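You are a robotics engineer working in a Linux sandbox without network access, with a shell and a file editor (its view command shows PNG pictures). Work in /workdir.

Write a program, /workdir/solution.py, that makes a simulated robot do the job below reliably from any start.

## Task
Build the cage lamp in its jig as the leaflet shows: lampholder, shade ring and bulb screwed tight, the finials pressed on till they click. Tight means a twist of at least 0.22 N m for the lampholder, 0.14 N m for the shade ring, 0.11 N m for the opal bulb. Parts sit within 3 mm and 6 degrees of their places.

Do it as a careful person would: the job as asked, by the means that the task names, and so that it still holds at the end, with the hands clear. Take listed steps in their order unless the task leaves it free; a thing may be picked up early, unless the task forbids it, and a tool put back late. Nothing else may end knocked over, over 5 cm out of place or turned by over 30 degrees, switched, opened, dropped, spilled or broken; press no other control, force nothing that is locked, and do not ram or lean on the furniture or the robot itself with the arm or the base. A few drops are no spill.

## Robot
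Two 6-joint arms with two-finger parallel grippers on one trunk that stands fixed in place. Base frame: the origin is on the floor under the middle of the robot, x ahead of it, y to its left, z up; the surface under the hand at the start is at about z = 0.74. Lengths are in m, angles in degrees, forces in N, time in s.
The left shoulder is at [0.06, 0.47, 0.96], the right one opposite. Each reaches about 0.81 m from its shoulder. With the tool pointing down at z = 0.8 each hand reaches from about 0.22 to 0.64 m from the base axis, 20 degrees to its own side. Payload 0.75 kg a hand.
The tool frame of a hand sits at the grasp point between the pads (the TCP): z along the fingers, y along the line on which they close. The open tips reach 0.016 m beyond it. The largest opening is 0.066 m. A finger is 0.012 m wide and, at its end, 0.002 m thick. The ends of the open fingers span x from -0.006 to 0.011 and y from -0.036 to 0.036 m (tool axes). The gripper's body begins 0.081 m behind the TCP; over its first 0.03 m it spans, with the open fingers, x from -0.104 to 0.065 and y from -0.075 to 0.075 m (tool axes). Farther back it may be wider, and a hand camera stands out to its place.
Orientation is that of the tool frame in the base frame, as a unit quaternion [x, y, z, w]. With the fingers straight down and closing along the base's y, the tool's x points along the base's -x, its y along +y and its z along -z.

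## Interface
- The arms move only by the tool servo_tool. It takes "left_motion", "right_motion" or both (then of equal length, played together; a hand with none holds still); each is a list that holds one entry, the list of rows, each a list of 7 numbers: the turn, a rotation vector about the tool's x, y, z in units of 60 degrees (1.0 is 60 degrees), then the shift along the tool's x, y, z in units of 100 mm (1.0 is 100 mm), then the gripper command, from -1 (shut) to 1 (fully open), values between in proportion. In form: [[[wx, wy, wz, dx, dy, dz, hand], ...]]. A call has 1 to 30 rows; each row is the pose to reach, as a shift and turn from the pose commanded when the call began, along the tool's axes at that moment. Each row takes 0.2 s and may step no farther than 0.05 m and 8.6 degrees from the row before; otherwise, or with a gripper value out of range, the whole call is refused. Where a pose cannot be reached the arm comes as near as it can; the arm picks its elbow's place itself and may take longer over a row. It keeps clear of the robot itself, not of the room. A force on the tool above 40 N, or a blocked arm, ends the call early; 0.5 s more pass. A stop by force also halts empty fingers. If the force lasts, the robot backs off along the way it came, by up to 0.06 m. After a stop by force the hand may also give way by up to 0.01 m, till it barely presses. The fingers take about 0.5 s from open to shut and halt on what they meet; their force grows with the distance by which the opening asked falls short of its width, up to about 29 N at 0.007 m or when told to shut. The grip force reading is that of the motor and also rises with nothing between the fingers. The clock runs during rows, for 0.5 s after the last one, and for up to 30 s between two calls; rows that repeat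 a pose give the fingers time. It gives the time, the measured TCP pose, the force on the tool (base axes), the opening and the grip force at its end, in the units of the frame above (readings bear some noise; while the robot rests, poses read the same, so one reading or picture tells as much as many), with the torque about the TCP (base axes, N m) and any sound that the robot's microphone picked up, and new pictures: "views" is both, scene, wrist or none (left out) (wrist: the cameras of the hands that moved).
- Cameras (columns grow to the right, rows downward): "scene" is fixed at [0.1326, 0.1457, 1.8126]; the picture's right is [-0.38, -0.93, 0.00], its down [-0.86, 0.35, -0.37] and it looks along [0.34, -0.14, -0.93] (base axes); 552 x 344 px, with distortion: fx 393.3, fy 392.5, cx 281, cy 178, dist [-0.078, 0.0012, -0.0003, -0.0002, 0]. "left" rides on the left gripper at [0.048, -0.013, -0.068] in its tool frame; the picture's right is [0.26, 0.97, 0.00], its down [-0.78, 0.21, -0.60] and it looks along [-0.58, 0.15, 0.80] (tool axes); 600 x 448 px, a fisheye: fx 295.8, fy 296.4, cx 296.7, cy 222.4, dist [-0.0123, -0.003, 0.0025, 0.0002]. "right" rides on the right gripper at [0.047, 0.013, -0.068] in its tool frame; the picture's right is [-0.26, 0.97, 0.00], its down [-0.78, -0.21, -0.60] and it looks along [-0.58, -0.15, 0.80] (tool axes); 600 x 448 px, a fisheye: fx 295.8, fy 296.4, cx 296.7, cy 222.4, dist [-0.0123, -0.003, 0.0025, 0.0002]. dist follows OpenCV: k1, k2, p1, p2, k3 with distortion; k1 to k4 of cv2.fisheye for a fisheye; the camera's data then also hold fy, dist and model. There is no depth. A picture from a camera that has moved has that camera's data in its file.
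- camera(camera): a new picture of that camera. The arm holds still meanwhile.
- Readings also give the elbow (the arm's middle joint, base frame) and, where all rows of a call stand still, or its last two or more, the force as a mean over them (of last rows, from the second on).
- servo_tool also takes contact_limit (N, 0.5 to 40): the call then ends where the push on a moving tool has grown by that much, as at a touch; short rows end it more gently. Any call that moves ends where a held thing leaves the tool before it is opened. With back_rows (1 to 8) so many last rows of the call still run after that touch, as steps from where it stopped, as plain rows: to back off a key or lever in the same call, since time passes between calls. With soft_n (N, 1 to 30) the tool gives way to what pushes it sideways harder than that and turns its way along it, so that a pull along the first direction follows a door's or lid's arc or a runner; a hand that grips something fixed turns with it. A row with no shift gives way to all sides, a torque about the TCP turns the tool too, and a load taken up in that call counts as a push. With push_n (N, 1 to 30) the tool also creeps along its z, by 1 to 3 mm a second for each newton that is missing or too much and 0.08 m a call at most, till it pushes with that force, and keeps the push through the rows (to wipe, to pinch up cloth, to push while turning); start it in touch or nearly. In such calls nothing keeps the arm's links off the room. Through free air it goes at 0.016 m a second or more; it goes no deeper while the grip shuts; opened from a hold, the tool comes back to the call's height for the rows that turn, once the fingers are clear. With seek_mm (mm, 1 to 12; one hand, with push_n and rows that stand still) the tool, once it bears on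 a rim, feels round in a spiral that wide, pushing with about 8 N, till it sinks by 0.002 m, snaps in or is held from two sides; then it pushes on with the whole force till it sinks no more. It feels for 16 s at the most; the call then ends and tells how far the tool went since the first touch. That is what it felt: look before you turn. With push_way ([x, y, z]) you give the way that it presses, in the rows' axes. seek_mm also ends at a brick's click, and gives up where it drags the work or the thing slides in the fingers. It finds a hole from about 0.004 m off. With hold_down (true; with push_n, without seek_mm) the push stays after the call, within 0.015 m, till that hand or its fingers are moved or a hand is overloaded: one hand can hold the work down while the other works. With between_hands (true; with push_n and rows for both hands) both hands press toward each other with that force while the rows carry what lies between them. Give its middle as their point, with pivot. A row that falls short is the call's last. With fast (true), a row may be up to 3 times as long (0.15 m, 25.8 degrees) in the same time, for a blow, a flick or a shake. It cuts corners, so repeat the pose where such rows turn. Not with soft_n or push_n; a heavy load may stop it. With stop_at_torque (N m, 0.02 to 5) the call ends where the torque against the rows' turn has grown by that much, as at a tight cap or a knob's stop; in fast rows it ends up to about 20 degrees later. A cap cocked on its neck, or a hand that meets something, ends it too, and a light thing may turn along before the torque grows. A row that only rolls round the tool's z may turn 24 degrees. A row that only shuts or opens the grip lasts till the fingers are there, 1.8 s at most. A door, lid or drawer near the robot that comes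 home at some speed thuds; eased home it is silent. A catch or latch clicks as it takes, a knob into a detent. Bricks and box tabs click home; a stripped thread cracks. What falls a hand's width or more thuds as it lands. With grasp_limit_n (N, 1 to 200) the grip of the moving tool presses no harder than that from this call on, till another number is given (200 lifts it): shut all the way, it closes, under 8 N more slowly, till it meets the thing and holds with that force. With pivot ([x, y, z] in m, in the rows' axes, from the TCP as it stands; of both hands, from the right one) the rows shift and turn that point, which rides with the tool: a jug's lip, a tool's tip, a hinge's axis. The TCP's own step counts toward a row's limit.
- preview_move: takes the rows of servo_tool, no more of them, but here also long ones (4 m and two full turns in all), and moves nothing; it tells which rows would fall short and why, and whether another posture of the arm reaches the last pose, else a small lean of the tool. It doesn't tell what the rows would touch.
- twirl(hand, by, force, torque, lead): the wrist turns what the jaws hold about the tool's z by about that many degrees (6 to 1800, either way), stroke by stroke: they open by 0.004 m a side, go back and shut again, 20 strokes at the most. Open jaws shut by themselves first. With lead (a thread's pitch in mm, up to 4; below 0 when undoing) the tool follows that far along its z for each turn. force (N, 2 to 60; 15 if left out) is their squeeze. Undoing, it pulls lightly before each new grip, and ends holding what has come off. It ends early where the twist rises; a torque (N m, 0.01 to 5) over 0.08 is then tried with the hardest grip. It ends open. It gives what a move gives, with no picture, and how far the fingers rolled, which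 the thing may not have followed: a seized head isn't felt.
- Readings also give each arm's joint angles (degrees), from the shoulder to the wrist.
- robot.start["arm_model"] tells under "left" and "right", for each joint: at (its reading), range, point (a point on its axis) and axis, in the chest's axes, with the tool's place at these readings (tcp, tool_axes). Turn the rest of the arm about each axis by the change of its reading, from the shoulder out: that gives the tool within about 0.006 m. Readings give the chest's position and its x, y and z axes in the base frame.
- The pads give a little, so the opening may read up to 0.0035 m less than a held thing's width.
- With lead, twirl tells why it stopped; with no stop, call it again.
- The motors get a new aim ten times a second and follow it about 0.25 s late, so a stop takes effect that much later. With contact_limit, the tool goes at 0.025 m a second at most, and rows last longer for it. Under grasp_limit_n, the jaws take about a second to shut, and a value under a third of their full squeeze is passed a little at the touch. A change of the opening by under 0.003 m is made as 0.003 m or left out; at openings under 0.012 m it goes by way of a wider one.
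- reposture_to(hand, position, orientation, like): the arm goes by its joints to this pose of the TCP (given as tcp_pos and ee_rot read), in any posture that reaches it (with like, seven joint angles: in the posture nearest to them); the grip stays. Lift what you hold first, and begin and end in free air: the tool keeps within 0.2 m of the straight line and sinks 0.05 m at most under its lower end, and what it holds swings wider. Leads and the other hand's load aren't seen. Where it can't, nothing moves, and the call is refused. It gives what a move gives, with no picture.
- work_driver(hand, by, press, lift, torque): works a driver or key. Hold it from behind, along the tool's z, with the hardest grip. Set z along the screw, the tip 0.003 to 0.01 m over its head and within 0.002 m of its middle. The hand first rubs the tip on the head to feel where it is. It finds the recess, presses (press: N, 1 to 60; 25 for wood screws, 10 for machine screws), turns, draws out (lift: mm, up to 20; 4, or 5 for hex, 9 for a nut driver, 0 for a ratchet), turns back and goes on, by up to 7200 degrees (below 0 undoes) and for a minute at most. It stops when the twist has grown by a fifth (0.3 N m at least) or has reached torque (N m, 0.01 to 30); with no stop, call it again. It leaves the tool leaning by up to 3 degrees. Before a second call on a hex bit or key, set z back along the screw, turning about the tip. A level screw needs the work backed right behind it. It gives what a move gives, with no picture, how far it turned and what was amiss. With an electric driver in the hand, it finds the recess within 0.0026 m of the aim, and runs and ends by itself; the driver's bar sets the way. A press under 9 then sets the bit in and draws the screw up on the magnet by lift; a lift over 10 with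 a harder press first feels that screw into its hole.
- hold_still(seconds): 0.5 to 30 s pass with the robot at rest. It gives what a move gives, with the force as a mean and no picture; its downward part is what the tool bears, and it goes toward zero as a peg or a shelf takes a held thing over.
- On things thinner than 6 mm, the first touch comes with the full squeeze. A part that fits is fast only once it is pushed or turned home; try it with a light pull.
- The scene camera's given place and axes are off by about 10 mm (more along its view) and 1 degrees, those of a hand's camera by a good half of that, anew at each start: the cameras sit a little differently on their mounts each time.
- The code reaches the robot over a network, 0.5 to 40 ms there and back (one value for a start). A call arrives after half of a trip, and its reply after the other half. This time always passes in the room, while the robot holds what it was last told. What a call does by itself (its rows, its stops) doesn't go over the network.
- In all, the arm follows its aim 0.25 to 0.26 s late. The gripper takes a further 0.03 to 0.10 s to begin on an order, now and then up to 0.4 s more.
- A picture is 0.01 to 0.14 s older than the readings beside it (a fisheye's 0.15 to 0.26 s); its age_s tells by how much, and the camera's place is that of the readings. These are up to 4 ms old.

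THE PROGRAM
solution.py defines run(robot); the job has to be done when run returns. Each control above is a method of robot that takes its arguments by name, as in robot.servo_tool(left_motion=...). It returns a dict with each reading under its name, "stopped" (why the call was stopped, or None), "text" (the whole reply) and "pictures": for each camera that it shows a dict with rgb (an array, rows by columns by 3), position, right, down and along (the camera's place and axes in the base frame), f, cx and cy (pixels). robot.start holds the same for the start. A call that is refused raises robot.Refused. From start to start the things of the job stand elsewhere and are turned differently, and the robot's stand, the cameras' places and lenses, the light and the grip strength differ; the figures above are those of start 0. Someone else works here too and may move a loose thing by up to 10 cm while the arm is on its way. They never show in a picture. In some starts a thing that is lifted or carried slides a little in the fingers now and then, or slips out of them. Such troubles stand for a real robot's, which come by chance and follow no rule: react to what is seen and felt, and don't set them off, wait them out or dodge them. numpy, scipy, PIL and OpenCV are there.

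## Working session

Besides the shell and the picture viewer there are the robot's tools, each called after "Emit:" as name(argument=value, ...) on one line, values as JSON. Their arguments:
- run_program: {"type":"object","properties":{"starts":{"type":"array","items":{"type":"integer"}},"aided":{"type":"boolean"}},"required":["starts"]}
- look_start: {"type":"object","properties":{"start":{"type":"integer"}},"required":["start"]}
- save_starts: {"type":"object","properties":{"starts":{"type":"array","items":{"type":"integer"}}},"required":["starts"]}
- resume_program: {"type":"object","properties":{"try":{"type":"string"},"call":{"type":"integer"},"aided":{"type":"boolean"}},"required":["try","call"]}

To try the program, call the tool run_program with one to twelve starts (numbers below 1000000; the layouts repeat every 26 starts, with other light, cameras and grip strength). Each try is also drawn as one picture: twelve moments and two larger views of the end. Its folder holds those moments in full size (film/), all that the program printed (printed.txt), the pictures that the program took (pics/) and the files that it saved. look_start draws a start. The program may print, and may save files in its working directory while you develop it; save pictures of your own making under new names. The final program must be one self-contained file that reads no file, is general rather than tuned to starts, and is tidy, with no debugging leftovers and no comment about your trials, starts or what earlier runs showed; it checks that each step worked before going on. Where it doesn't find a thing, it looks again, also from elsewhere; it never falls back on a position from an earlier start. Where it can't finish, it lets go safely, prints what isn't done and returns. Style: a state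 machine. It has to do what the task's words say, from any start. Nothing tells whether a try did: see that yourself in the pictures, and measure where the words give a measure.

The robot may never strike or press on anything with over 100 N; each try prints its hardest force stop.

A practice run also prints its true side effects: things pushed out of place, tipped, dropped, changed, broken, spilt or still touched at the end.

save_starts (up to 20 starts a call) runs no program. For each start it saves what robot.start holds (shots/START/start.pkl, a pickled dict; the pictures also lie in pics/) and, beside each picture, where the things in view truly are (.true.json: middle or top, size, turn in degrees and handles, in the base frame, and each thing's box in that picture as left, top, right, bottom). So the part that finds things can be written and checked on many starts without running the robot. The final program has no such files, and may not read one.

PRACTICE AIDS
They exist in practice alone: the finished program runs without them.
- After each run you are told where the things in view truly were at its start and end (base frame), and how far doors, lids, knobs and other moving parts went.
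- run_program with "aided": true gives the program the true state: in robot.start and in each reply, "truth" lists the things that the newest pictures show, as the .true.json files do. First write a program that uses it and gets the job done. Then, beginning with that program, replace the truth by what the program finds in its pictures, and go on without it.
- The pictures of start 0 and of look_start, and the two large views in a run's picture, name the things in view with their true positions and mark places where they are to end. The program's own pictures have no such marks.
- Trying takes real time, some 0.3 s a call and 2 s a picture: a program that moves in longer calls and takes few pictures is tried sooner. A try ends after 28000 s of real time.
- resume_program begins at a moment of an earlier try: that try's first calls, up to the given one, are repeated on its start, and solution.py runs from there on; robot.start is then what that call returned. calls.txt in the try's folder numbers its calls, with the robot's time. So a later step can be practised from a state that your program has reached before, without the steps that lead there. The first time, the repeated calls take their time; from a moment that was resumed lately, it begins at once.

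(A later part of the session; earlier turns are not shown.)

```bash
cd /workdir; cat src/a_head.py src/b_views.py src/c_shapes.py
```

```text
"""Builds the cage lamp in its jig, as a state machine for the two-armed robot."""
from collections import Counter, namedtuple
from functools import cache, cached_property
from itertools import islice

import cv2
import numpy as np
from scipy.spatial import cKDTree
from scipy.spatial.transform import Rotation

TABLE = 0.74
UP = np.array([0.0, 0.0, 1.0])
SIDES = {"left": -1.0, "right": 1.0}
rad = np.radians
norm = np.linalg.norm


class Setback(Exception):
    """A step did not come out as it should."""


class Stopped(Setback):
    """A move ended before its last row."""


# ---------------------------------------------------------------- geometry

def unit(v):
    return v / np.maximum(norm(v, axis=-1, keepdims=True), 1e-12)


def wrap(angle, period=2 * np.pi):
    return (angle + period / 2) % period - period / 2


def rot(axis, angle):
    """Rotation matrices about the x (0), y (1) or z (2) axis, for one angle or many."""
    angle = np.asarray(angle, float)
    i, j = (axis + 1) % 3, (axis + 2) % 3
    m = np.zeros(angle.shape + (3, 3))
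    m[..., axis, axis] = 1
    m[..., i, i] = m[..., j, j] = np.cos(angle)
    m[..., j, i] = np.sin(angle)
    m[..., i, j] = -m[..., j, i]
    return m


def turn(rotvec):
    return Rotation.from_rotvec(rotvec).as_matrix()


def rotvec(matrix):
    return Rotation.from_matrix(matrix).as_rotvec()


def pose(place=(0, 0, 0), axes=np.eye(3)):
    """The matrices of one pose or many."""
    t = np.zeros(np.broadcast_shapes(np.shape(place)[:-1], axes.shape[:-2]) + (4, 4))
    t[..., :3, :3], t[..., :3, 3], t[..., 3, 3] = axes, place, 1
    return t


def inverse(t):
    return pose(-t[:3, :3].T @ t[:3, 3], t[:3, :3].T)


def apply(t, points):
    return np.asarray(points, float) @ t[:3, :3].T + t[:3, 3]


def shifted(t, by):
    return pose(t[..., :3, 3] + by, t[..., :3, :3])


def raised(t, height):
    return shifted(t, UP * height)


def backed(t, by):
    return shifted(t, -by * t[..., :3, 2])


def turned(t, vector, about):
    """The pose t after a turn by a rotation vector about a point."""
    r = turn(vector)
    return pose(about + r @ (t[:3, 3] - about), r @ t[:3, :3])


def between(a, b, share):
    return pose(a[:3, 3] + share * (b[:3, 3] - a[:3, 3]),
                turn(share * rotvec(b[:3, :3] @ a[:3, :3].T)) @ a[:3, :3])


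def apart(a, b):
    """Distance and angle between two poses."""
    return norm(a[:3, 3] - b[:3, 3]), norm(rotvec(a[:3, :3] @ b[:3, :3].T))


def heading(v):
    return np.arctan2(v[1], v[0])


def polar(radius, angle, z=0.0):
    radius, angle, z = np.broadcast_arrays(radius, angle, z)
    return np.stack([radius * np.cos(angle), radius * np.sin(angle), z], -1)


def tool_axes(yaw, lean=0.0, roll=0.0):
    """Fingers down and leaning toward yaw, the way that the hand's camera faces."""
    return rot(2, yaw) @ rot(1, -lean) @ np.diag([-1.0, 1.0, -1.0]) @ rot(2, roll)


# -------------------------------------------------------------- kinematics

UPPER_ARM = np.array([0.05955, 0.0, 0.3])
FOREARM = 0.3
HAND = 0.2


def shoulder(side):
    return np.array([0.06, -0.47 * SIDES[side], 0.96])


def chain(side, q):
    """Elbow, wrist, TCP and tool axes for joint angles q (one set or many)."""
    s, q = SIDES[side], np.asarray(q)
    r = rot(2, s * q[..., 0]) @ rot(1, q[..., 1])
    elbow = shoulder(side) + r @ UPPER_ARM
    r = r @ rot(1, q[..., 2])
    wrist = elbow + FOREARM * r[..., 2]
    r = r @ rot(2, s * q[..., 3]) @ rot(1, q[..., 4]) @ rot(2, s * q[..., 5])
    return elbow, wrist, wrist + HAND * r[..., 2], r


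def forward(side, q):
    return pose(*chain(side, q)[2:])


def backward(side, t):
    """Joint angles for tool poses t, elbow up and wrist bent down; NaN beyond reach."""
    s = SIDES[side]
    w = t[..., :3, 3] - HAND * t[..., :3, 2] - shoulder(side)
    upper, crank = norm(UPPER_ARM), np.arctan2(UPPER_ARM[0], UPPER_ARM[2])
    cos = ((w * w).sum(-1) - upper ** 2 - FOREARM ** 2) / (2 * upper * FOREARM)
    bend = np.arccos(np.where(np.abs(cos) <= 1, cos, np.nan))
    swing = np.arctan2(w[..., 1], w[..., 0])
    rise = (np.arctan2(np.hypot(w[..., 0], w[..., 1]), w[..., 2])
            - np.arctan2(FOREARM * np.sin(bend), upper + FOREARM * cos))
    m = np.swapaxes(rot(2, swing) @ rot(1, rise + bend), -1, -2) @ t[..., :3, :3]
    return np.stack([s * swing, rise - crank, bend + crank,
                     s * np.arctan2(m[..., 1, 2], m[..., 0, 2]),
                     np.arccos(np.clip(m[..., 2, 2], -1, 1)),
                     s * np.arctan2(m[..., 2, 1], -m[..., 2, 0])], -1)


# ------------------------------------------------------------- calibration

class Linkage:
    """One arm as it truly is. Its errors: joint offsets, tilt and shift of its foot, and
    turn and shift of its camera."""

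    SPREAD = np.r_[rad([1, 1, 1, 3, 3, 3, 0.5, 0.5]), [0.003] * 3, rad([0.7] * 3), [0.008] * 3]

    def __init__(self, side):
        self.side = side
        self.errors = np.zeros(len(self.SPREAD))
        self.mount = None

    def foot(self, errors=None):
        e = self.errors if errors is None else errors
        return shifted(turned(np.eye(4), np.r_[e[6:8], 0], shoulder(self.side)), e[8:11])

    def tool(self, q, errors=None):
        """The true pose of the tool at the joint readings q."""
        e = self.errors if errors is None else errors
        return self.foot(e) @ forward(self.side, q + e[:6])

    def joints(self, t):
        """The joint readings at which the tool truly has the poses t."""
        return backward(self.side, inverse(self.foot()) @ t) - self.errors[:6]

    def lens(self, errors=None):
        e = self.errors if errors is None else errors
        return pose(self.mount[:3, 3] + e[14:], turn(e[11:14]) @ self.mount[:3, :3])

    def camera(self, q, errors=None):
        return self.tool(q, errors) @ self.lens(errors)


def told_pose(reply, side):
    return pose(reply[side + "_tcp_pos"], Rotation.from_quat(reply[side + "_ee_rot"]).as_matrix())


def told_camera(picture):
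    axes = np.array([picture["right"], picture["down"], picture["along"]]).T
    return pose(picture["position"], Rotation.from_matrix(axes).as_matrix())


class View:
    """A picture of a hand's fisheye camera, with the place that it was taken from and the
    parts of the robot that stand in it."""

    def __init__(self, arm, picture):
        self.linkage, self.picture, self.width = arm.linkage, picture, arm.width
        self.other = arm.other.spheres(loaded=False)
        self.rgb = np.asarray(picture["rgb"], np.float32)
        self.focal = np.array([picture["f"], picture["fy"]])
        self.middle = np.array([picture["cx"], picture["cy"]])
        self.nudge = np.zeros(6)
        self.locate()

    def locate(self):
        link = self.linkage
        self.q = backward(link.side, told_camera(self.picture) @ inverse(link.mount))
        t = link.camera(self.q)
        self.camera = pose(t[:3, 3] + self.nudge[:3], turn(self.nudge[3:]) @ t[:3, :3])
        self.eye = self.camera[:3, 3]
        self.tool = self.camera @ inverse(link.lens())
        self.robot = np.vstack([placed(self.tool, fingers(self.width)), self.other])

    def project(self, points):
        c = (points - self.eye) @ self.camera[:3, :3]
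        r = np.hypot(c[..., 0], c[..., 1]) + 1e-12
        angle = np.arctan2(r, c[..., 2])
        bent = angle * np.polyval(np.r_[self.picture["dist"][3::-1], 1], np.minimum(angle, 1.3) ** 2)
        return c[..., :2] * (bent / r)[..., None] * self.focal + self.middle

    def inside(self, pixels, border=3):
        size = np.array(self.rgb.shape[1::-1])
        return (((pixels > border) & (pixels < size - 1 - border)).all(-1)
                & (norm((pixels - self.middle) / self.focal, axis=-1) < 1.03))

    @cached_property
    def free(self):
        """An image that is 1 where the robot is not in the way."""
        free = np.ones(self.rgb.shape[:2], np.uint8)
        rays, radii = self.robot[:, :3] - self.eye, self.robot[:, 3]
        far = norm(rays, axis=1)
        ahead = (rays @ self.camera[:3, 2] > 0.2 * far) & (far > radii)
        for pixel, size in zip(self.project(self.robot[ahead, :3]), np.arcsin(radii[ahead] / far[ahead])):
            cv2.circle(free, np.int32(pixel), int(1.1 * size * self.focal[0] + 6), 0, -1)
        return free

    def shows(self, pixels):
        return self.inside(pixels) & (sample(self.free, pixels) > 0)

    @cached_property
    def tint(self):
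        """The picture as lightness, redness and yellowness against the table's colour."""
        pixels = self.project(np.stack(np.meshgrid(np.arange(0.28, 0.72, 0.01), np.arange(-0.55, 0.4, 0.01), TABLE), -1))
        shown, logs = self.shows(pixels), np.log(self.rgb + 10)
        table = sample(logs, pixels[shown]) if shown.any() else logs[self.free > 0]
        return (logs - np.median(table, 0)) @ np.float32([[1 / 3, 1, 0.5], [1 / 3, -1, 0.5], [1 / 3, 0, -1]])


def sample(image, pixels):
    """The image's values at any array of pixel places."""
    flat = np.asarray(pixels, np.float32).reshape(-1, 2)
    count = len(flat)
    flat = np.vstack([flat, np.zeros((512 - count % 512, 2), np.float32)]).reshape(-1, 512, 2)
    values = cv2.remap(image, flat, None, cv2.INTER_LINEAR, borderMode=cv2.BORDER_REPLICATE)
    return values.reshape((-1,) + image.shape[2:])[:count].reshape(pixels.shape[:-1] + image.shape[2:])


def blur(image, sigma):
    return cv2.GaussianBlur(image, (0, 0), sigma)


class Grain:
    """The wood grain of the table top as one view shows it from straight above."""

    CORNER, EXTENT, HALF = np.array([0.14, -0.7]), np.array([0.62, 1.3]), 11

    def __init__(self, view, cell, raised_things):
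        self.view, self.cell = view, cell
        cells = np.indices((self.EXTENT / cell).astype(int)).transpose(1, 2, 0)
        points = self.place(cells)
        pixels = view.project(points)
        red = blur(view.rgb[..., 0], 1.2)
        bright = cv2.erode(np.float32(red > 0.6 * np.percentile(red, 75)), np.ones((7, 7)))
        smear = ((points - view.eye) ** 2).sum(-1) / (view.eye[2] - TABLE) / view.focal[0]
        good = np.float32((sample(bright, pixels) > 0.99) & view.inside(pixels) & (smear < 2.2 * cell))
        for corners in raised_things:
            below = corners[corners[:, 2] < view.eye[2] - 0.01] - view.eye
            shadow = view.eye[:2] + below[:, :2] * (TABLE - view.eye[2]) / below[:, 2:]
            outline = cv2.convexHull(np.int32((shadow - self.CORNER) / cell)[:, ::-1].copy())
            cv2.fillConvexPoly(good, outline, 0)
        light = sample(np.log(view.rgb[..., 1:].mean(-1) + 10), pixels) * good
        fine, broad = (blur(light, s) / (blur(good, s) + 1e-6) for s in (1, 4))
        self.image = np.tanh((fine - broad) / 0.04) * good
        self.whole = cv2.erode(good, np.ones((2 * self.HALF + 1,) * 2), borderValue=0) > 0
        self.richness = cv2.cornerMinEigenVal(self.image, 2 * self.HALF - 3)

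    def place(self, cells):
        flat = self.CORNER + self.cell * cells
        return np.concatenate([flat, np.full(flat.shape[:-1] + (1,), TABLE)], -1)

    def shared(self, other):
        return np.argwhere((self.whole & other.whole)[::self.HALF, ::self.HALF]) * self.HALF

    def matches(self, other, reach, most=70):
        """Rays of both cameras to the same bits of grain, and how sharply each bit is set."""
        h, far = self.HALF, self.HALF + reach
        spots = self.shared(other)
        spots = spots[((spots >= far) & (spots < np.array(self.image.shape) - far)).all(1)]
        found = []
        for i, j in spots[np.argsort(-self.richness[tuple(spots.T)])[:most]]:
            score = cv2.matchTemplate(other.image[i - far:i + far + 1, j - far:j + far + 1],
                                      self.image[i - h:i + h + 1, j - h:j + h + 1], cv2.TM_CCOEFF_NORMED)
            _, top, _, (x, y) = cv2.minMaxLoc(score)
            if top < 0.72 or min(x, y) == 0 or max(x, y) == 2 * reach:
                continue
            n = score[y - 1:y + 2, x - 1:x + 2]
            skew = (n[0, 2] + n[2, 0] - n[2, 2] - n[0, 0]) / 4
            bend = np.array([[2 * top - n[0, 1] - n[2, 1], skew], [skew, 2 * top - n[1, 0] - n[1, 2]]])
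            sharp, ways = np.linalg.eigh(bend)
            if sharp[0] < 0.002:
                continue
            part = np.linalg.solve(bend, [n[2, 1] - n[0, 1], n[1, 2] - n[1, 0]]) / 2
            if np.abs(part).max() < 1.2:
                weight = ways * np.sqrt(np.maximum(sharp - 0.01, 1e-4) / (1.02 - top)) @ ways.T
                found.append(np.r_[i, j, i + y - reach + part[0], j + x - reach + part[1], weight.ravel()])
        found = np.reshape(found, (-1, 8))
        return (apply(inverse(self.view.camera), self.place(found[:, :2])),
                apply(inverse(other.view.camera), self.place(found[:, 2:4])),
                found[:, 4:].reshape(-1, 2, 2) / self.cell)


def table_hits(cameras, rays):
    """Where the rays meet the table, and how that changes with each camera's pose."""
    eye, way = cameras[:, :3, 3], np.einsum("nij,nj->ni", cameras[:, :3, :3], rays)
    way = way * (TABLE - eye[:, 2:]) / way[:, 2:]
    slide = np.concatenate([np.tile(np.eye(2), (len(way), 1, 1)), -way[:, :2, None] / way[:, 2:, None]], 2)
    return (eye + way)[:, :2], np.concatenate([slide, np.cross(way[:, None], slide)], 2)


def camera_slopes(view):
    """How a view's camera pose changes with its arm's errors."""
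    link, step = view.linkage, 1e-5
    now = link.camera(view.q)
    then = [link.camera(view.q, link.errors + step * e) for e in np.eye(len(link.errors))]
    return np.array([np.r_[t[:3, 3] - now[:3, 3], rotvec(t[:3, :3] @ now[:3, :3].T)] for t in then]).T / step


def calibrate(views, cell, reach, raised_things=()):
    """Sets both arms' errors so that all views agree on the table's grain.
    Returns the number of agreeing bits of grain for each view."""
    grains = [Grain(v, cell, raised_things) for v in views]
    pairs = {(i, j): a.matches(b, reach) for j, b in enumerate(grains) for i, a in enumerate(grains[:j])}
    first, second = (np.concatenate([np.full(len(m[0]), k[n]) for k, m in pairs.items()]) for n in (0, 1))
    rays_a, rays_b, weight = (np.concatenate([m[n] for m in pairs.values()]) for n in range(3))
    links = sorted({v.linkage for v in views}, key=lambda link: link.side)
    size, count = len(Linkage.SPREAD), len(views)
    spread = np.concatenate([Linkage.SPREAD for _ in links] + [[0.0003] * 3 + [0.001] * 3] * count)
    rows = np.arange(len(first))
    for scale in np.maximum(0.3, 0.5 * reach * 0.65 ** np.arange(12)):
        cameras = np.array([v.camera for v in views])
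        hit_a, slope_a = table_hits(cameras[first], rays_a)
        hit_b, slope_b = table_hits(cameras[second], rays_b)
        miss = np.einsum("nij,nj->ni", weight, hit_a - hit_b)
        slopes = np.zeros((len(miss), count, 2, 6))
        for index, slope in ((first, slope_a), (second, -slope_b)):
            slopes[rows, index] = weight @ slope
            slopes[rows, index, :, 2] -= miss / (2 * (cameras[index, 2, 3:] - TABLE))
        trust = 0.3 / scale / (1 + (miss ** 2).sum(1) / scale ** 2)
        slopes = (slopes * trust[:, None, None, None]).transpose(0, 2, 1, 3).reshape(-1, 6 * count)
        share = np.hstack([np.zeros((6 * count, size * len(links))), np.eye(6 * count)])
        for n, view in enumerate(views):
            k = links.index(view.linkage)
            share[6 * n:6 * n + 6, size * k:size * (k + 1)] = camera_slopes(view)
        now = np.concatenate([link.errors for link in links] + [v.nudge for v in views])
        now -= np.linalg.solve(share.T @ (slopes.T @ slopes) @ share + np.diag(spread ** -2),
                               share.T @ (slopes.T @ (miss * trust[:, None]).ravel()) + now / spread ** 2)
        for k, link in enumerate(links):
            link.errors = now[size * k:size * (k + 1)]
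        for view, nudge in zip(views, now[size * len(links):].reshape(-1, 6)):
            view.nudge = nudge
            view.locate()
    agreed = norm(miss, axis=1) < 0.4
    return np.bincount(np.r_[first[agreed], second[agreed]], minlength=count)


# ------------------------------------------------------------------ shapes
# Shapes are given in millimetres, as stacks of rings that run counter-clockwise.

BEAD = 0.0025
DARK, PLAIN, BRIGHT = -1, 0, 1
SIXTHS = rad(60) * np.arange(6)


def ring(radius, z, sides=48):
    return polar(radius, np.arange(sides) * 2 * np.pi / sides, z)


def hexagon(flats, z):
    return ring(flats / np.sqrt(3), z, 6)


def oblong(x0, x1, y0, y1, z):
    return np.array([[x1, y0, z], [x1, y1, z], [x0, y1, z], [x0, y0, z]], float)


def lathe(*profile):
    return np.array([ring(radius, z) for radius, z in profile])


def box(x0, x1, y0, y1, z0, z1):
    return np.array([oblong(x0, x1, y0, y1, z) for z in (z0, z1)])


def bar(path, across, width, depth):
    """A bar along a flat path: its width lies across the path's plane, its depth in it."""
    path, across = np.array(path, float), np.array(across, float)
    ways = unit(np.diff(path, axis=0))
    ways = np.vstack([ways[:1], unit(ways[1:] + ways[:-1]) / norm(ways[1:] + ways[:-1], axis=1)[:, None] * 2,
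                      ways[-1:]])
    section = oblong(-depth / 2, depth / 2, -width / 2, width / 2, 0)
    return path[:, None] + section[:, :1] * np.cross(across, ways)[:, None] + section[:, 1:2] * across


def six_round(rings):
    return [rings @ rot(2, angle).T for angle in SIXTHS]


class Shape:
    """The edges and the skin of a thing. Solids and marks (outlines on a level face) come
    with their tone against what is around them."""

    def __init__(self, solids, marks=(), spacing=2.0):
        self.spacing, self.rows, skin = spacing, [], []
        for rings, tone in solids:
            ends = [np.broadcast_to(r.mean(0), r.shape)[None] for r in (rings[0], rings[-1])]
            a = np.concatenate([ends[0], rings, ends[1]])
            b = np.roll(a, -1, 1)
            faces = unit(np.cross(b[1:] - a[:-1], a[1:] - b[:-1]))
            self.add(a[1:-1], b[1:-1], faces[:-1], faces[1:], tone)
            self.add(a[1:-2], a[2:-1], np.roll(faces, 1, 1)[1:-1], faces[1:-1], tone)
            for i, k in np.ndindex(faces.shape[:2]):
                corners = np.array([[a[i, k], b[i, k]], [a[i + 1, k], b[i + 1, k]]])
                u, v = (self.shares(norm(np.diff(corners, axis=n), axis=-1).max(), 2 * spacing) for n in (0, 1))
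                skin.append(np.einsum("ia,jb,abc->ijc", np.c_[1 - u, u], np.c_[1 - v, v], corners).reshape(-1, 3)
                            - 2 * faces[i, k])
        for outline, tone in marks:
            after = np.roll(outline, -1, 0)
            facing = np.broadcast_to(unit(np.cross(outline, after).sum(0)), outline.shape)
            self.add(outline, after, facing, facing, tone, np.cross(after - outline, facing))
        rows = np.concatenate(self.rows)
        self.points, self.ways, self.outward = rows[:, :3] / 1000, rows[:, 3:6], rows[:, 6:9]
        self.faces, self.tones = rows[:, 9:15].reshape(-1, 2, 3), rows[:, 15]
        self.marked = rows[:, 16] > 0
        self.sharp = (self.faces[:, 0] * self.faces[:, 1]).sum(1) < 0.8
        skin = np.concatenate(skin)
        self.beads = skin[np.unique(np.round(skin / (1.6 * spacing)), axis=0, return_index=True)[1]] / 1000
        self.bead = BEAD * max(1, spacing / 2.5)
        coarse = self.beads[np.unique(np.round(self.beads / 0.009), axis=0, return_index=True)[1]]
        self.coarse = np.c_[coarse, np.full(len(coarse), 0.004)]
        self.middle = (self.points.min(0) + self.points.max(0)) / 2
        self.radius = norm(self.points - self.middle, axis=1).max()

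    @staticmethod
    def shares(length, spacing):
        count = max(1, round(length / spacing))
        return (np.arange(count) + 0.5) / count

    def add(self, starts, ends, one, other, tone, outward=None):
        marked = outward is not None
        columns = (starts, ends, one, other, outward if marked else one + other)
        for a, b, m, n, out in zip(*(np.reshape(c, (-1, 3)) for c in columns)):
            shares = self.shares(norm(b - a), self.spacing)[:, None]
            rest = np.r_[unit(b - a), unit(out), m, n, tone, marked]
            self.rows.append(np.hstack([a + shares * (b - a), np.tile(rest, (len(shares), 1))]))


def balls(x0, x1, y0, y1, z0, z1, radius):
    """Spheres that fill a box, as rows of centre and radius in metres."""
    lines = [np.linspace(a + 0.7 * radius, b - 0.7 * radius, int(np.ceil((b - a) / (1.4 * radius))))
             if b - a > 2 * radius else [(a + b) / 2] for a, b in ((x0, x1), (y0, y1), (z0, z1))]
    centres = np.stack(np.meshgrid(*lines), -1).reshape(-1, 3)
    return np.c_[centres, np.full(len(centres), radius)] / 1000


def finger_balls():
    rows, z = [], 15.0
    while z > -75:
        x0, x1, y0, y1 = (np.interp(-z, [-16, 0, 40, 55], column) for column in
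                          ([-2, -7, -26, -33], [8, 13, 24, 27], [0, 0, 2, 3], [2.5, 8, 27, 29]))
        radius = max((y1 - y0) / 2, 1.5)
        rows.append(balls(x0, x1, y0, y1, z, z, radius))
        z -= 1.3 * radius
    return np.vstack(rows)


FINGER = finger_balls()
PALM = np.vstack([balls(-38, 20, -80, 80, -103, -75, 15), balls(-35, 25, -28, 28, -140, -100, 30),
                  balls(-104, -45, -38, 38, -152, -97, 25), balls(28, 70, -30, 30, -108, -62, 17),
                  balls(-35, 35, -35, 35, -245, -130, 42)])
PEDESTALS = np.array([np.r_[shoulder(side) - drop * UP, radius] for side in SIDES
                      for drop, radius in ((0.1, 0.075), (0.19, 0.1))])


def fingers(opening):
    finger = FINGER + [0, opening / 2, 0, 0]
    return np.vstack([finger, finger * [1, -1, 1, 1]])


def hand_balls(opening):
    return np.vstack([fingers(opening), PALM])


def placed(t, spheres):
    return np.c_[apply(t, spheres[:, :3]), spheres[:, 3]]


RIB_PATH = np.array([(x, 0, z) for x, z in ((0, 4.4), (0, 26.3), (31.8, 46.3), (59.9, 118.8), (35.7, 154.9), (35.7, 166.3))])
DOME = [(27.3 * np.cos(a), 76.3 + 27.3 * np.sin(a)) for a in rad(np.arange(0, 81, 16))]
SLANT = pose((0, 0, 4), rot(1, rad(30)))

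SHAPES = {
    "jig": lambda: Shape(
        [(box(-54.8, 54.8, -54.8, 54.8, 0, 11.8), PLAIN), (lathe((21, 11.8), (21, 33)), PLAIN)],
        [(hexagon(22.6, 33), DARK)] + [(ring(4, 12, 12) + [x, y, 0], PLAIN) for x in (-42, 42) for y in (-42, 42)]),
    "racks": lambda: Shape(
        [(box(75, 135, -415, -165, 0, 24), PLAIN), (box(-5, 45, 140, 440, 0, 24), PLAIN),
         (box(-160, 30, -321, -309, 0, 12), PLAIN), (box(-160, 30, -391, -379, 0, 12), PLAIN)], spacing=2.5),
    "leaflet": lambda: Shape([(apply(SLANT, box(0, 4, -210, 210, 0, 301)), BRIGHT)], spacing=6),
    "cord grip": lambda: Shape(
        [(np.array([hexagon(21.6, 0.1), hexagon(21.6, 30)]), DARK), (np.array([hexagon(13.7, 30), hexagon(13.7, 85)]), DARK),
         (lathe((4.3, 85), (4.3, 97.9)), DARK)], spacing=1.5),
    "collar": lambda: Shape([(lathe((19, 0.1), (26.8, 5), (26.8, 16)), DARK)], [(ring(8.3, 16, 24), DARK)]),
    "hub": lambda: Shape(
        [(lathe((52, 0), (52, 26)), DARK), (lathe((15, 26), (15, 40)), PLAIN)],
        [(hexagon(14.3, 40), DARK)] + [(slot @ rot(2, rad(30)).T, DARK) for slot in six_round(oblong(35, 45, -2.6, 2.6, 26))]),
    "lampholder": lambda: Shape(
        [(lathe((19, low), (19, high)), PLAIN) for low, high in ((0.3, 12), (13, 27), (28.5, 55.4))],
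        [(ring(13.4, 55.4, 32), DARK), (ring(5.3, 0.3, 24)[::-1], DARK)]),
    "sleeve": lambda: Shape([(lathe((22, 0.3), (22, 49.2)), DARK)], [(ring(19.7, 49.2), DARK)]),
    "shade ring": lambda: Shape([(lathe((26.9, 0.3), (26.9, 11.4)), DARK)], [(ring(19.4, 11.4), PLAIN)]),
    "bulb": lambda: Shape([(lathe((12.7, 0), (12.7, 25)), PLAIN), (lathe((14.3, 25), (17.2, 40), (25.6, 66), *DOME), BRIGHT)]),
    "rib": lambda: Shape(
        [(bar(RIB_PATH, (0, 1, 0), 4, 5.2), DARK), (box(-5.4, 10.8, -5.2, 5.2, 0, 4.4), DARK),
         (box(-4.7, 4.7, -1.8, 1.8, -21.4, 0), DARK), (box(28.4, 43, -2, 2, 166.3, 170.7), DARK),
         (lathe((1.7, 170.7), (1.7, 180), (0.3, 184.5))[:, ::4] + [35.7, 0, 0], PLAIN)], spacing=1.5),
    "hoop": lambda: Shape(
        [(part, DARK) for part in six_round(bar(polar(76.3, np.linspace(0.11, rad(60) - 0.11, 8), 2.5), UP, 4.4, 9.3))
         + six_round(box(66, 86.8, -8.2, 8.2, 0.3, 4.7))],
        [(eye, DARK) for eye in six_round(oblong(71.2, 81.6, -2.7, 2.7, 4.7))]),
    "finial": lambda: Shape([(lathe((7.3, 0), (7.3, 10), (6.4, 10.3), (6.4, 14), (3, 16))[:, ::2], DARK)], spacing=1.2),
}
```

```bash
cd /workdir; cat src/d_vision.py
```

```text
# --------------------------------------------------------------- measuring

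def hidden(eye, points, spheres, depth=0.005):
    """Which points lie behind any of the spheres (rows of centre and radius)."""
    rays, ways = points - eye, spheres[:, :3] - eye
    far, near = norm(rays, axis=1), norm(ways, axis=1)
    rays, ways = rays / far[:, None], ways / near[:, None]
    size = np.arcsin(np.minimum(spheres[:, 3] / near, 1))
    middle = unit(rays.mean(0))
    reach = np.arccos(np.clip(rays @ middle, -1, 1)).max()
    keep = (np.arccos(np.clip(ways @ middle, -1, 1)) < reach + size) & (near < far.max()) & (size < 1.5)
    return ((rays @ ways[keep].T > np.cos(size[keep])) & (near[keep] < far[:, None] - depth)).any(1)


def visible_edges(thing, place, eye, spheres, most):
    """The edge points of a thing that show from an eye, and which of them are outlines."""
    s = thing.shape
    sight = unit(apply(inverse(place), eye) - s.points)
    facing = (s.faces * sight[:, None]).sum(-1) > 0.02
    outline = (facing[:, 0] != facing[:, 1]) | (s.marked & facing[:, 0])
    keep = (outline | (facing.all(1) & s.sharp)) & (np.abs((s.ways * sight).sum(1)) < 0.93)
    index = np.flatnonzero(keep)
    index = index[np.unique(np.linspace(0, len(index) - 1, most).astype(int))]
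    points = apply(place, s.points[index])
    own = np.c_[apply(place, s.beads), np.full(len(s.beads), 0.75 * BEAD)]
    index = index[~(hidden(eye, points, own, 0.007) | hidden(eye, points, spheres))]
    return index, outline[index]


class Trace:
    """A thing's edges as one view should show them, and the steps in the picture across each."""

    PEAKS, ROUGHNESS = 5, 0.0002

    def __init__(self, view, thing, place, spheres, reach, most=300):
        s = thing.shape
        index, outline = visible_edges(thing, place, view.eye, np.vstack([spheres, view.robot]), most)
        seen = view.inside(view.project(apply(place, s.points[index])), 6)
        index, self.outline = index[seen], outline[seen]
        self.points = apply(place, s.points[index])
        self.pixels = view.project(self.points)
        slopes = (view.project(self.points[:, None] + 1e-5 * np.eye(3)) - self.pixels[:, None]) / 1e-5
        along, out = (np.einsum("ni,nij->nj", v[index] @ place[:3, :3].T, slopes) for v in (s.ways, s.outward))
        along = unit(along)
        self.across = along[:, ::-1] * [1, -1]
        self.across *= np.where((self.across * out).sum(1) < 0, -1, 1)[:, None]
        self.slide = np.einsum("nij,nj->ni", slopes, self.across)
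        self.scale = norm(self.slide, axis=1)
        self.steps, self.strengths = self.find_steps(view, along, reach, s.tones[index] * self.outline)
        self.strengths *= np.where(self.outline, 1, 0.5)[:, None]

    def find_steps(self, view, along, reach, tones):
        if not len(along):
            return np.zeros((2, 0, self.PEAKS))
        offsets = np.arange(-reach - 2, reach + 3)
        line = self.pixels[:, None] + offsets[:, None] * self.across[:, None]
        colours = sum(sample(view.rgb, line + k * along[:, None]) for k in (-1.2, 0, 1.2)) / 3
        change = (colours[:, 2:] - colours[:, :-2]) / 2
        size = norm(change, axis=-1)
        contrast = norm(change / (colours[:, 1:-1] + 30), axis=-1)
        strength = contrast ** 2 / (contrast ** 2 + 0.06 ** 2)
        strength *= np.where((change @ [0, 1, 2]) * tones[:, None] > 0, 0.35, 1)
        before, here, after = size[:, :-2], size[:, 1:-1], size[:, 2:]
        strength = strength[:, 1:-1] * (here > before) * (here >= after)
        steps = offsets[2:-2] + (after - before) / np.maximum(4 * here - 2 * before - 2 * after, 1e-6)
        best = np.argsort(-strength, axis=1)[:, :self.PEAKS]
        return np.take_along_axis(np.clip(steps, -reach, reach), best, 1), np.take_along_axis(strength, best, 1)

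    def agreement(self, offsets, width):
        """How well each step in the picture fits its edge, were the edges moved by offsets."""
        widths = np.hypot(width, self.ROUGHNESS * width ** 2 * self.scale)
        return self.strengths * np.exp(-0.5 * ((self.steps - offsets[:, None]) / widths[:, None]) ** 2)


def freedom(shift=0.0, tilt=0.0, spin=0.0, lift=0.0):
    """The ways that a thing may be off, as columns of twists about its middle: metres and degrees."""
    return np.diag([shift, shift, lift, rad(tilt), rad(tilt), rad(spin)])


def swings(thing, point, axes, angles):
    """The freedom of a thing to swing by some degrees about each of three axes through a point."""
    turns = axes.T * rad(angles)[:, None]
    return np.hstack([np.cross(turns, thing.middle - point), turns]).T


class Guess:
    """Things that move as one within the freedom of the first, and how much of each way they have used."""

    def __init__(self, things, ways=freedom()):
        if len(things) == 1 and things[0].round:
            axis = things[0].place[:3, 2]
            ways = np.vstack([ways[:3], ways[3:] - np.outer(axis, axis @ ways[3:])])
        self.things, self.pivot = things, things[0].middle
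        self.ways = ways[:, norm(ways, axis=0) > 1e-9]
        self.amounts = np.zeros(self.ways.shape[1])

    @property
    def move(self):
        twist = self.ways @ self.amounts
        return shifted(turned(np.eye(4), twist[3:], self.pivot), twist[:3])

    def traces(self, view, drift, screens, reach, most):
        return [Trace(view, thing, shifted(self.move @ thing.place, drift), screens[thing], reach, most)
                for thing in self.things]

    def slopes(self, trace):
        """How far each edge point moves across its edge in the picture with each way."""
        return np.hstack([trace.slide, np.cross(trace.points - apply(self.move, self.pivot), trace.slide)]) @ self.ways

    def search(self, views, drifts, screens):
        """Takes the amounts, up to two or three, at which most edges meet steps."""
        scale = max(view.focal[0] / norm(view.eye - self.pivot) for view in views)
        slack = norm(self.ways[:3], axis=1).max() + self.things[0].shape.radius * norm(self.ways[3:], axis=1).max() / 2
        reach = int(np.clip(2.5 * slack * scale, 5, 40))
        traces = [trace for view, drift in zip(views, drifts)
                  for trace in self.traces(view, drift, screens, reach, 500 // max(2, len(views), len(self.things)))]
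        slopes = np.float32(np.concatenate([self.slopes(trace) for trace in traces]))
        if len(slopes) < 8:
            return self.amounts
        grid, rows = np.arange(-reach - 4, reach + 4.5, 0.5), np.arange(len(slopes))
        steps, strengths = (np.concatenate([getattr(t, n) for t in traces]) for n in ("steps", "strengths"))
        chance = np.random.default_rng(0)
        tries = chance.normal(size=(2000, len(self.amounts)))
        stride = 1 / np.sqrt((slopes ** 2).mean(0) * len(self.amounts) + 4)
        for width in np.geomspace(max(1.2, reach / 8), 1, 5):
            table = (strengths[..., None] * np.exp(-0.5 * ((steps[..., None] - grid) / width) ** 2)).max(1)
            cells = np.clip(2 * (np.float32(tries) @ slopes.T - grid[0]) + 0.5, 0, len(grid) - 1).astype(int)
            scores = table[rows, cells].mean(1) - (0.003 + 0.6 / len(slopes)) * (tries ** 2).sum(1)
            best = tries[np.argsort(-scores)[:40]]
            spread = 1.5 * width * stride * chance.normal(size=(800, len(stride)))
            tries = np.vstack([best, np.repeat(best, 20, 0) + spread])
        self.amounts = best[0]
        return self.amounts


class Fit:
    """Sets the poses of some things so that their edges agree with the views. Each view may have
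    drifted a little, which the landmarks among the things tell."""

    def __init__(self, guesses, views, spheres_without, drift=0.0006, landmarks=()):
        self.guesses, self.views, self.drift = guesses, views, drift
        self.screens = {thing: spheres_without(thing) for guess in guesses for thing in guess.things}
        self.drifts = np.zeros((len(views), 3))
        for k, view in enumerate(views if landmarks else ()):
            self.drifts[k] = drift * Guess(landmarks, freedom(drift, lift=drift)).search([view], [0], self.screens)
        for guess in guesses:
            if guess.ways.size:
                guess.search(views, self.drifts, self.screens)
        for _ in range(2):
            self.refine()
        self.places = {thing: guess.move @ thing.place for guess in guesses for thing in guess.things}

    def refine(self):
        state = np.concatenate([guess.amounts for guess in self.guesses] + [self.drifts.ravel() / self.drift])
        ends = np.cumsum([0] + [len(guess.amounts) for guess in self.guesses] + [3] * len(self.views))
        blocks = []
        for k, guess in enumerate(self.guesses):
            for n, (view, drift) in enumerate(zip(self.views, self.drifts), len(self.guesses)):
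                reach = int(np.clip(0.003 * view.focal[0] / norm(view.eye - guess.pivot), 6, 14))
                for thing, trace in zip(guess.things, guess.traces(view, drift, self.screens, reach, 300)):
                    slopes = np.zeros((len(trace.points), len(state)))
                    slopes[:, ends[k]:ends[k + 1]] = guess.slopes(trace)
                    slopes[:, ends[n]:ends[n + 1]] = trace.slide * self.drift
                    blocks.append((thing, trace, slopes))
        change = np.zeros(len(state))
        for width in (2, 2, 1.5, 1.2, 1, 0.8, 0.8, 0.8):
            normal, pull = np.eye(len(state)), -state
            for _, trace, slopes in blocks:
                fits = trace.agreement(slopes @ change, width)
                weights = 0.4 * trace.strengths * fits / (fits.sum(1, keepdims=True) + 0.1)
                weights /= 1 + (trace.ROUGHNESS * trace.scale[:, None]) ** 2
                normal += slopes.T @ (slopes * weights.sum(1)[:, None])
                pull += slopes.T @ (weights * trace.steps).sum(1)
            change = np.linalg.solve(normal, pull)
        for k, guess in enumerate(self.guesses):
            guess.amounts = (state + change)[ends[k]:ends[k + 1]]
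        self.drifts = (state + change)[ends[len(self.guesses)]:].reshape(-1, 3) * self.drift
        self.seen, met = Counter(), Counter()
        for thing, trace, slopes in blocks:
            self.seen[thing] += trace.outline.sum()
            met[thing] += trace.agreement(slopes @ change, 1.2).max(1)[trace.outline].sum()
        self.support = {thing: met[thing] / (count + 3) for thing, count in self.seen.items()}
```

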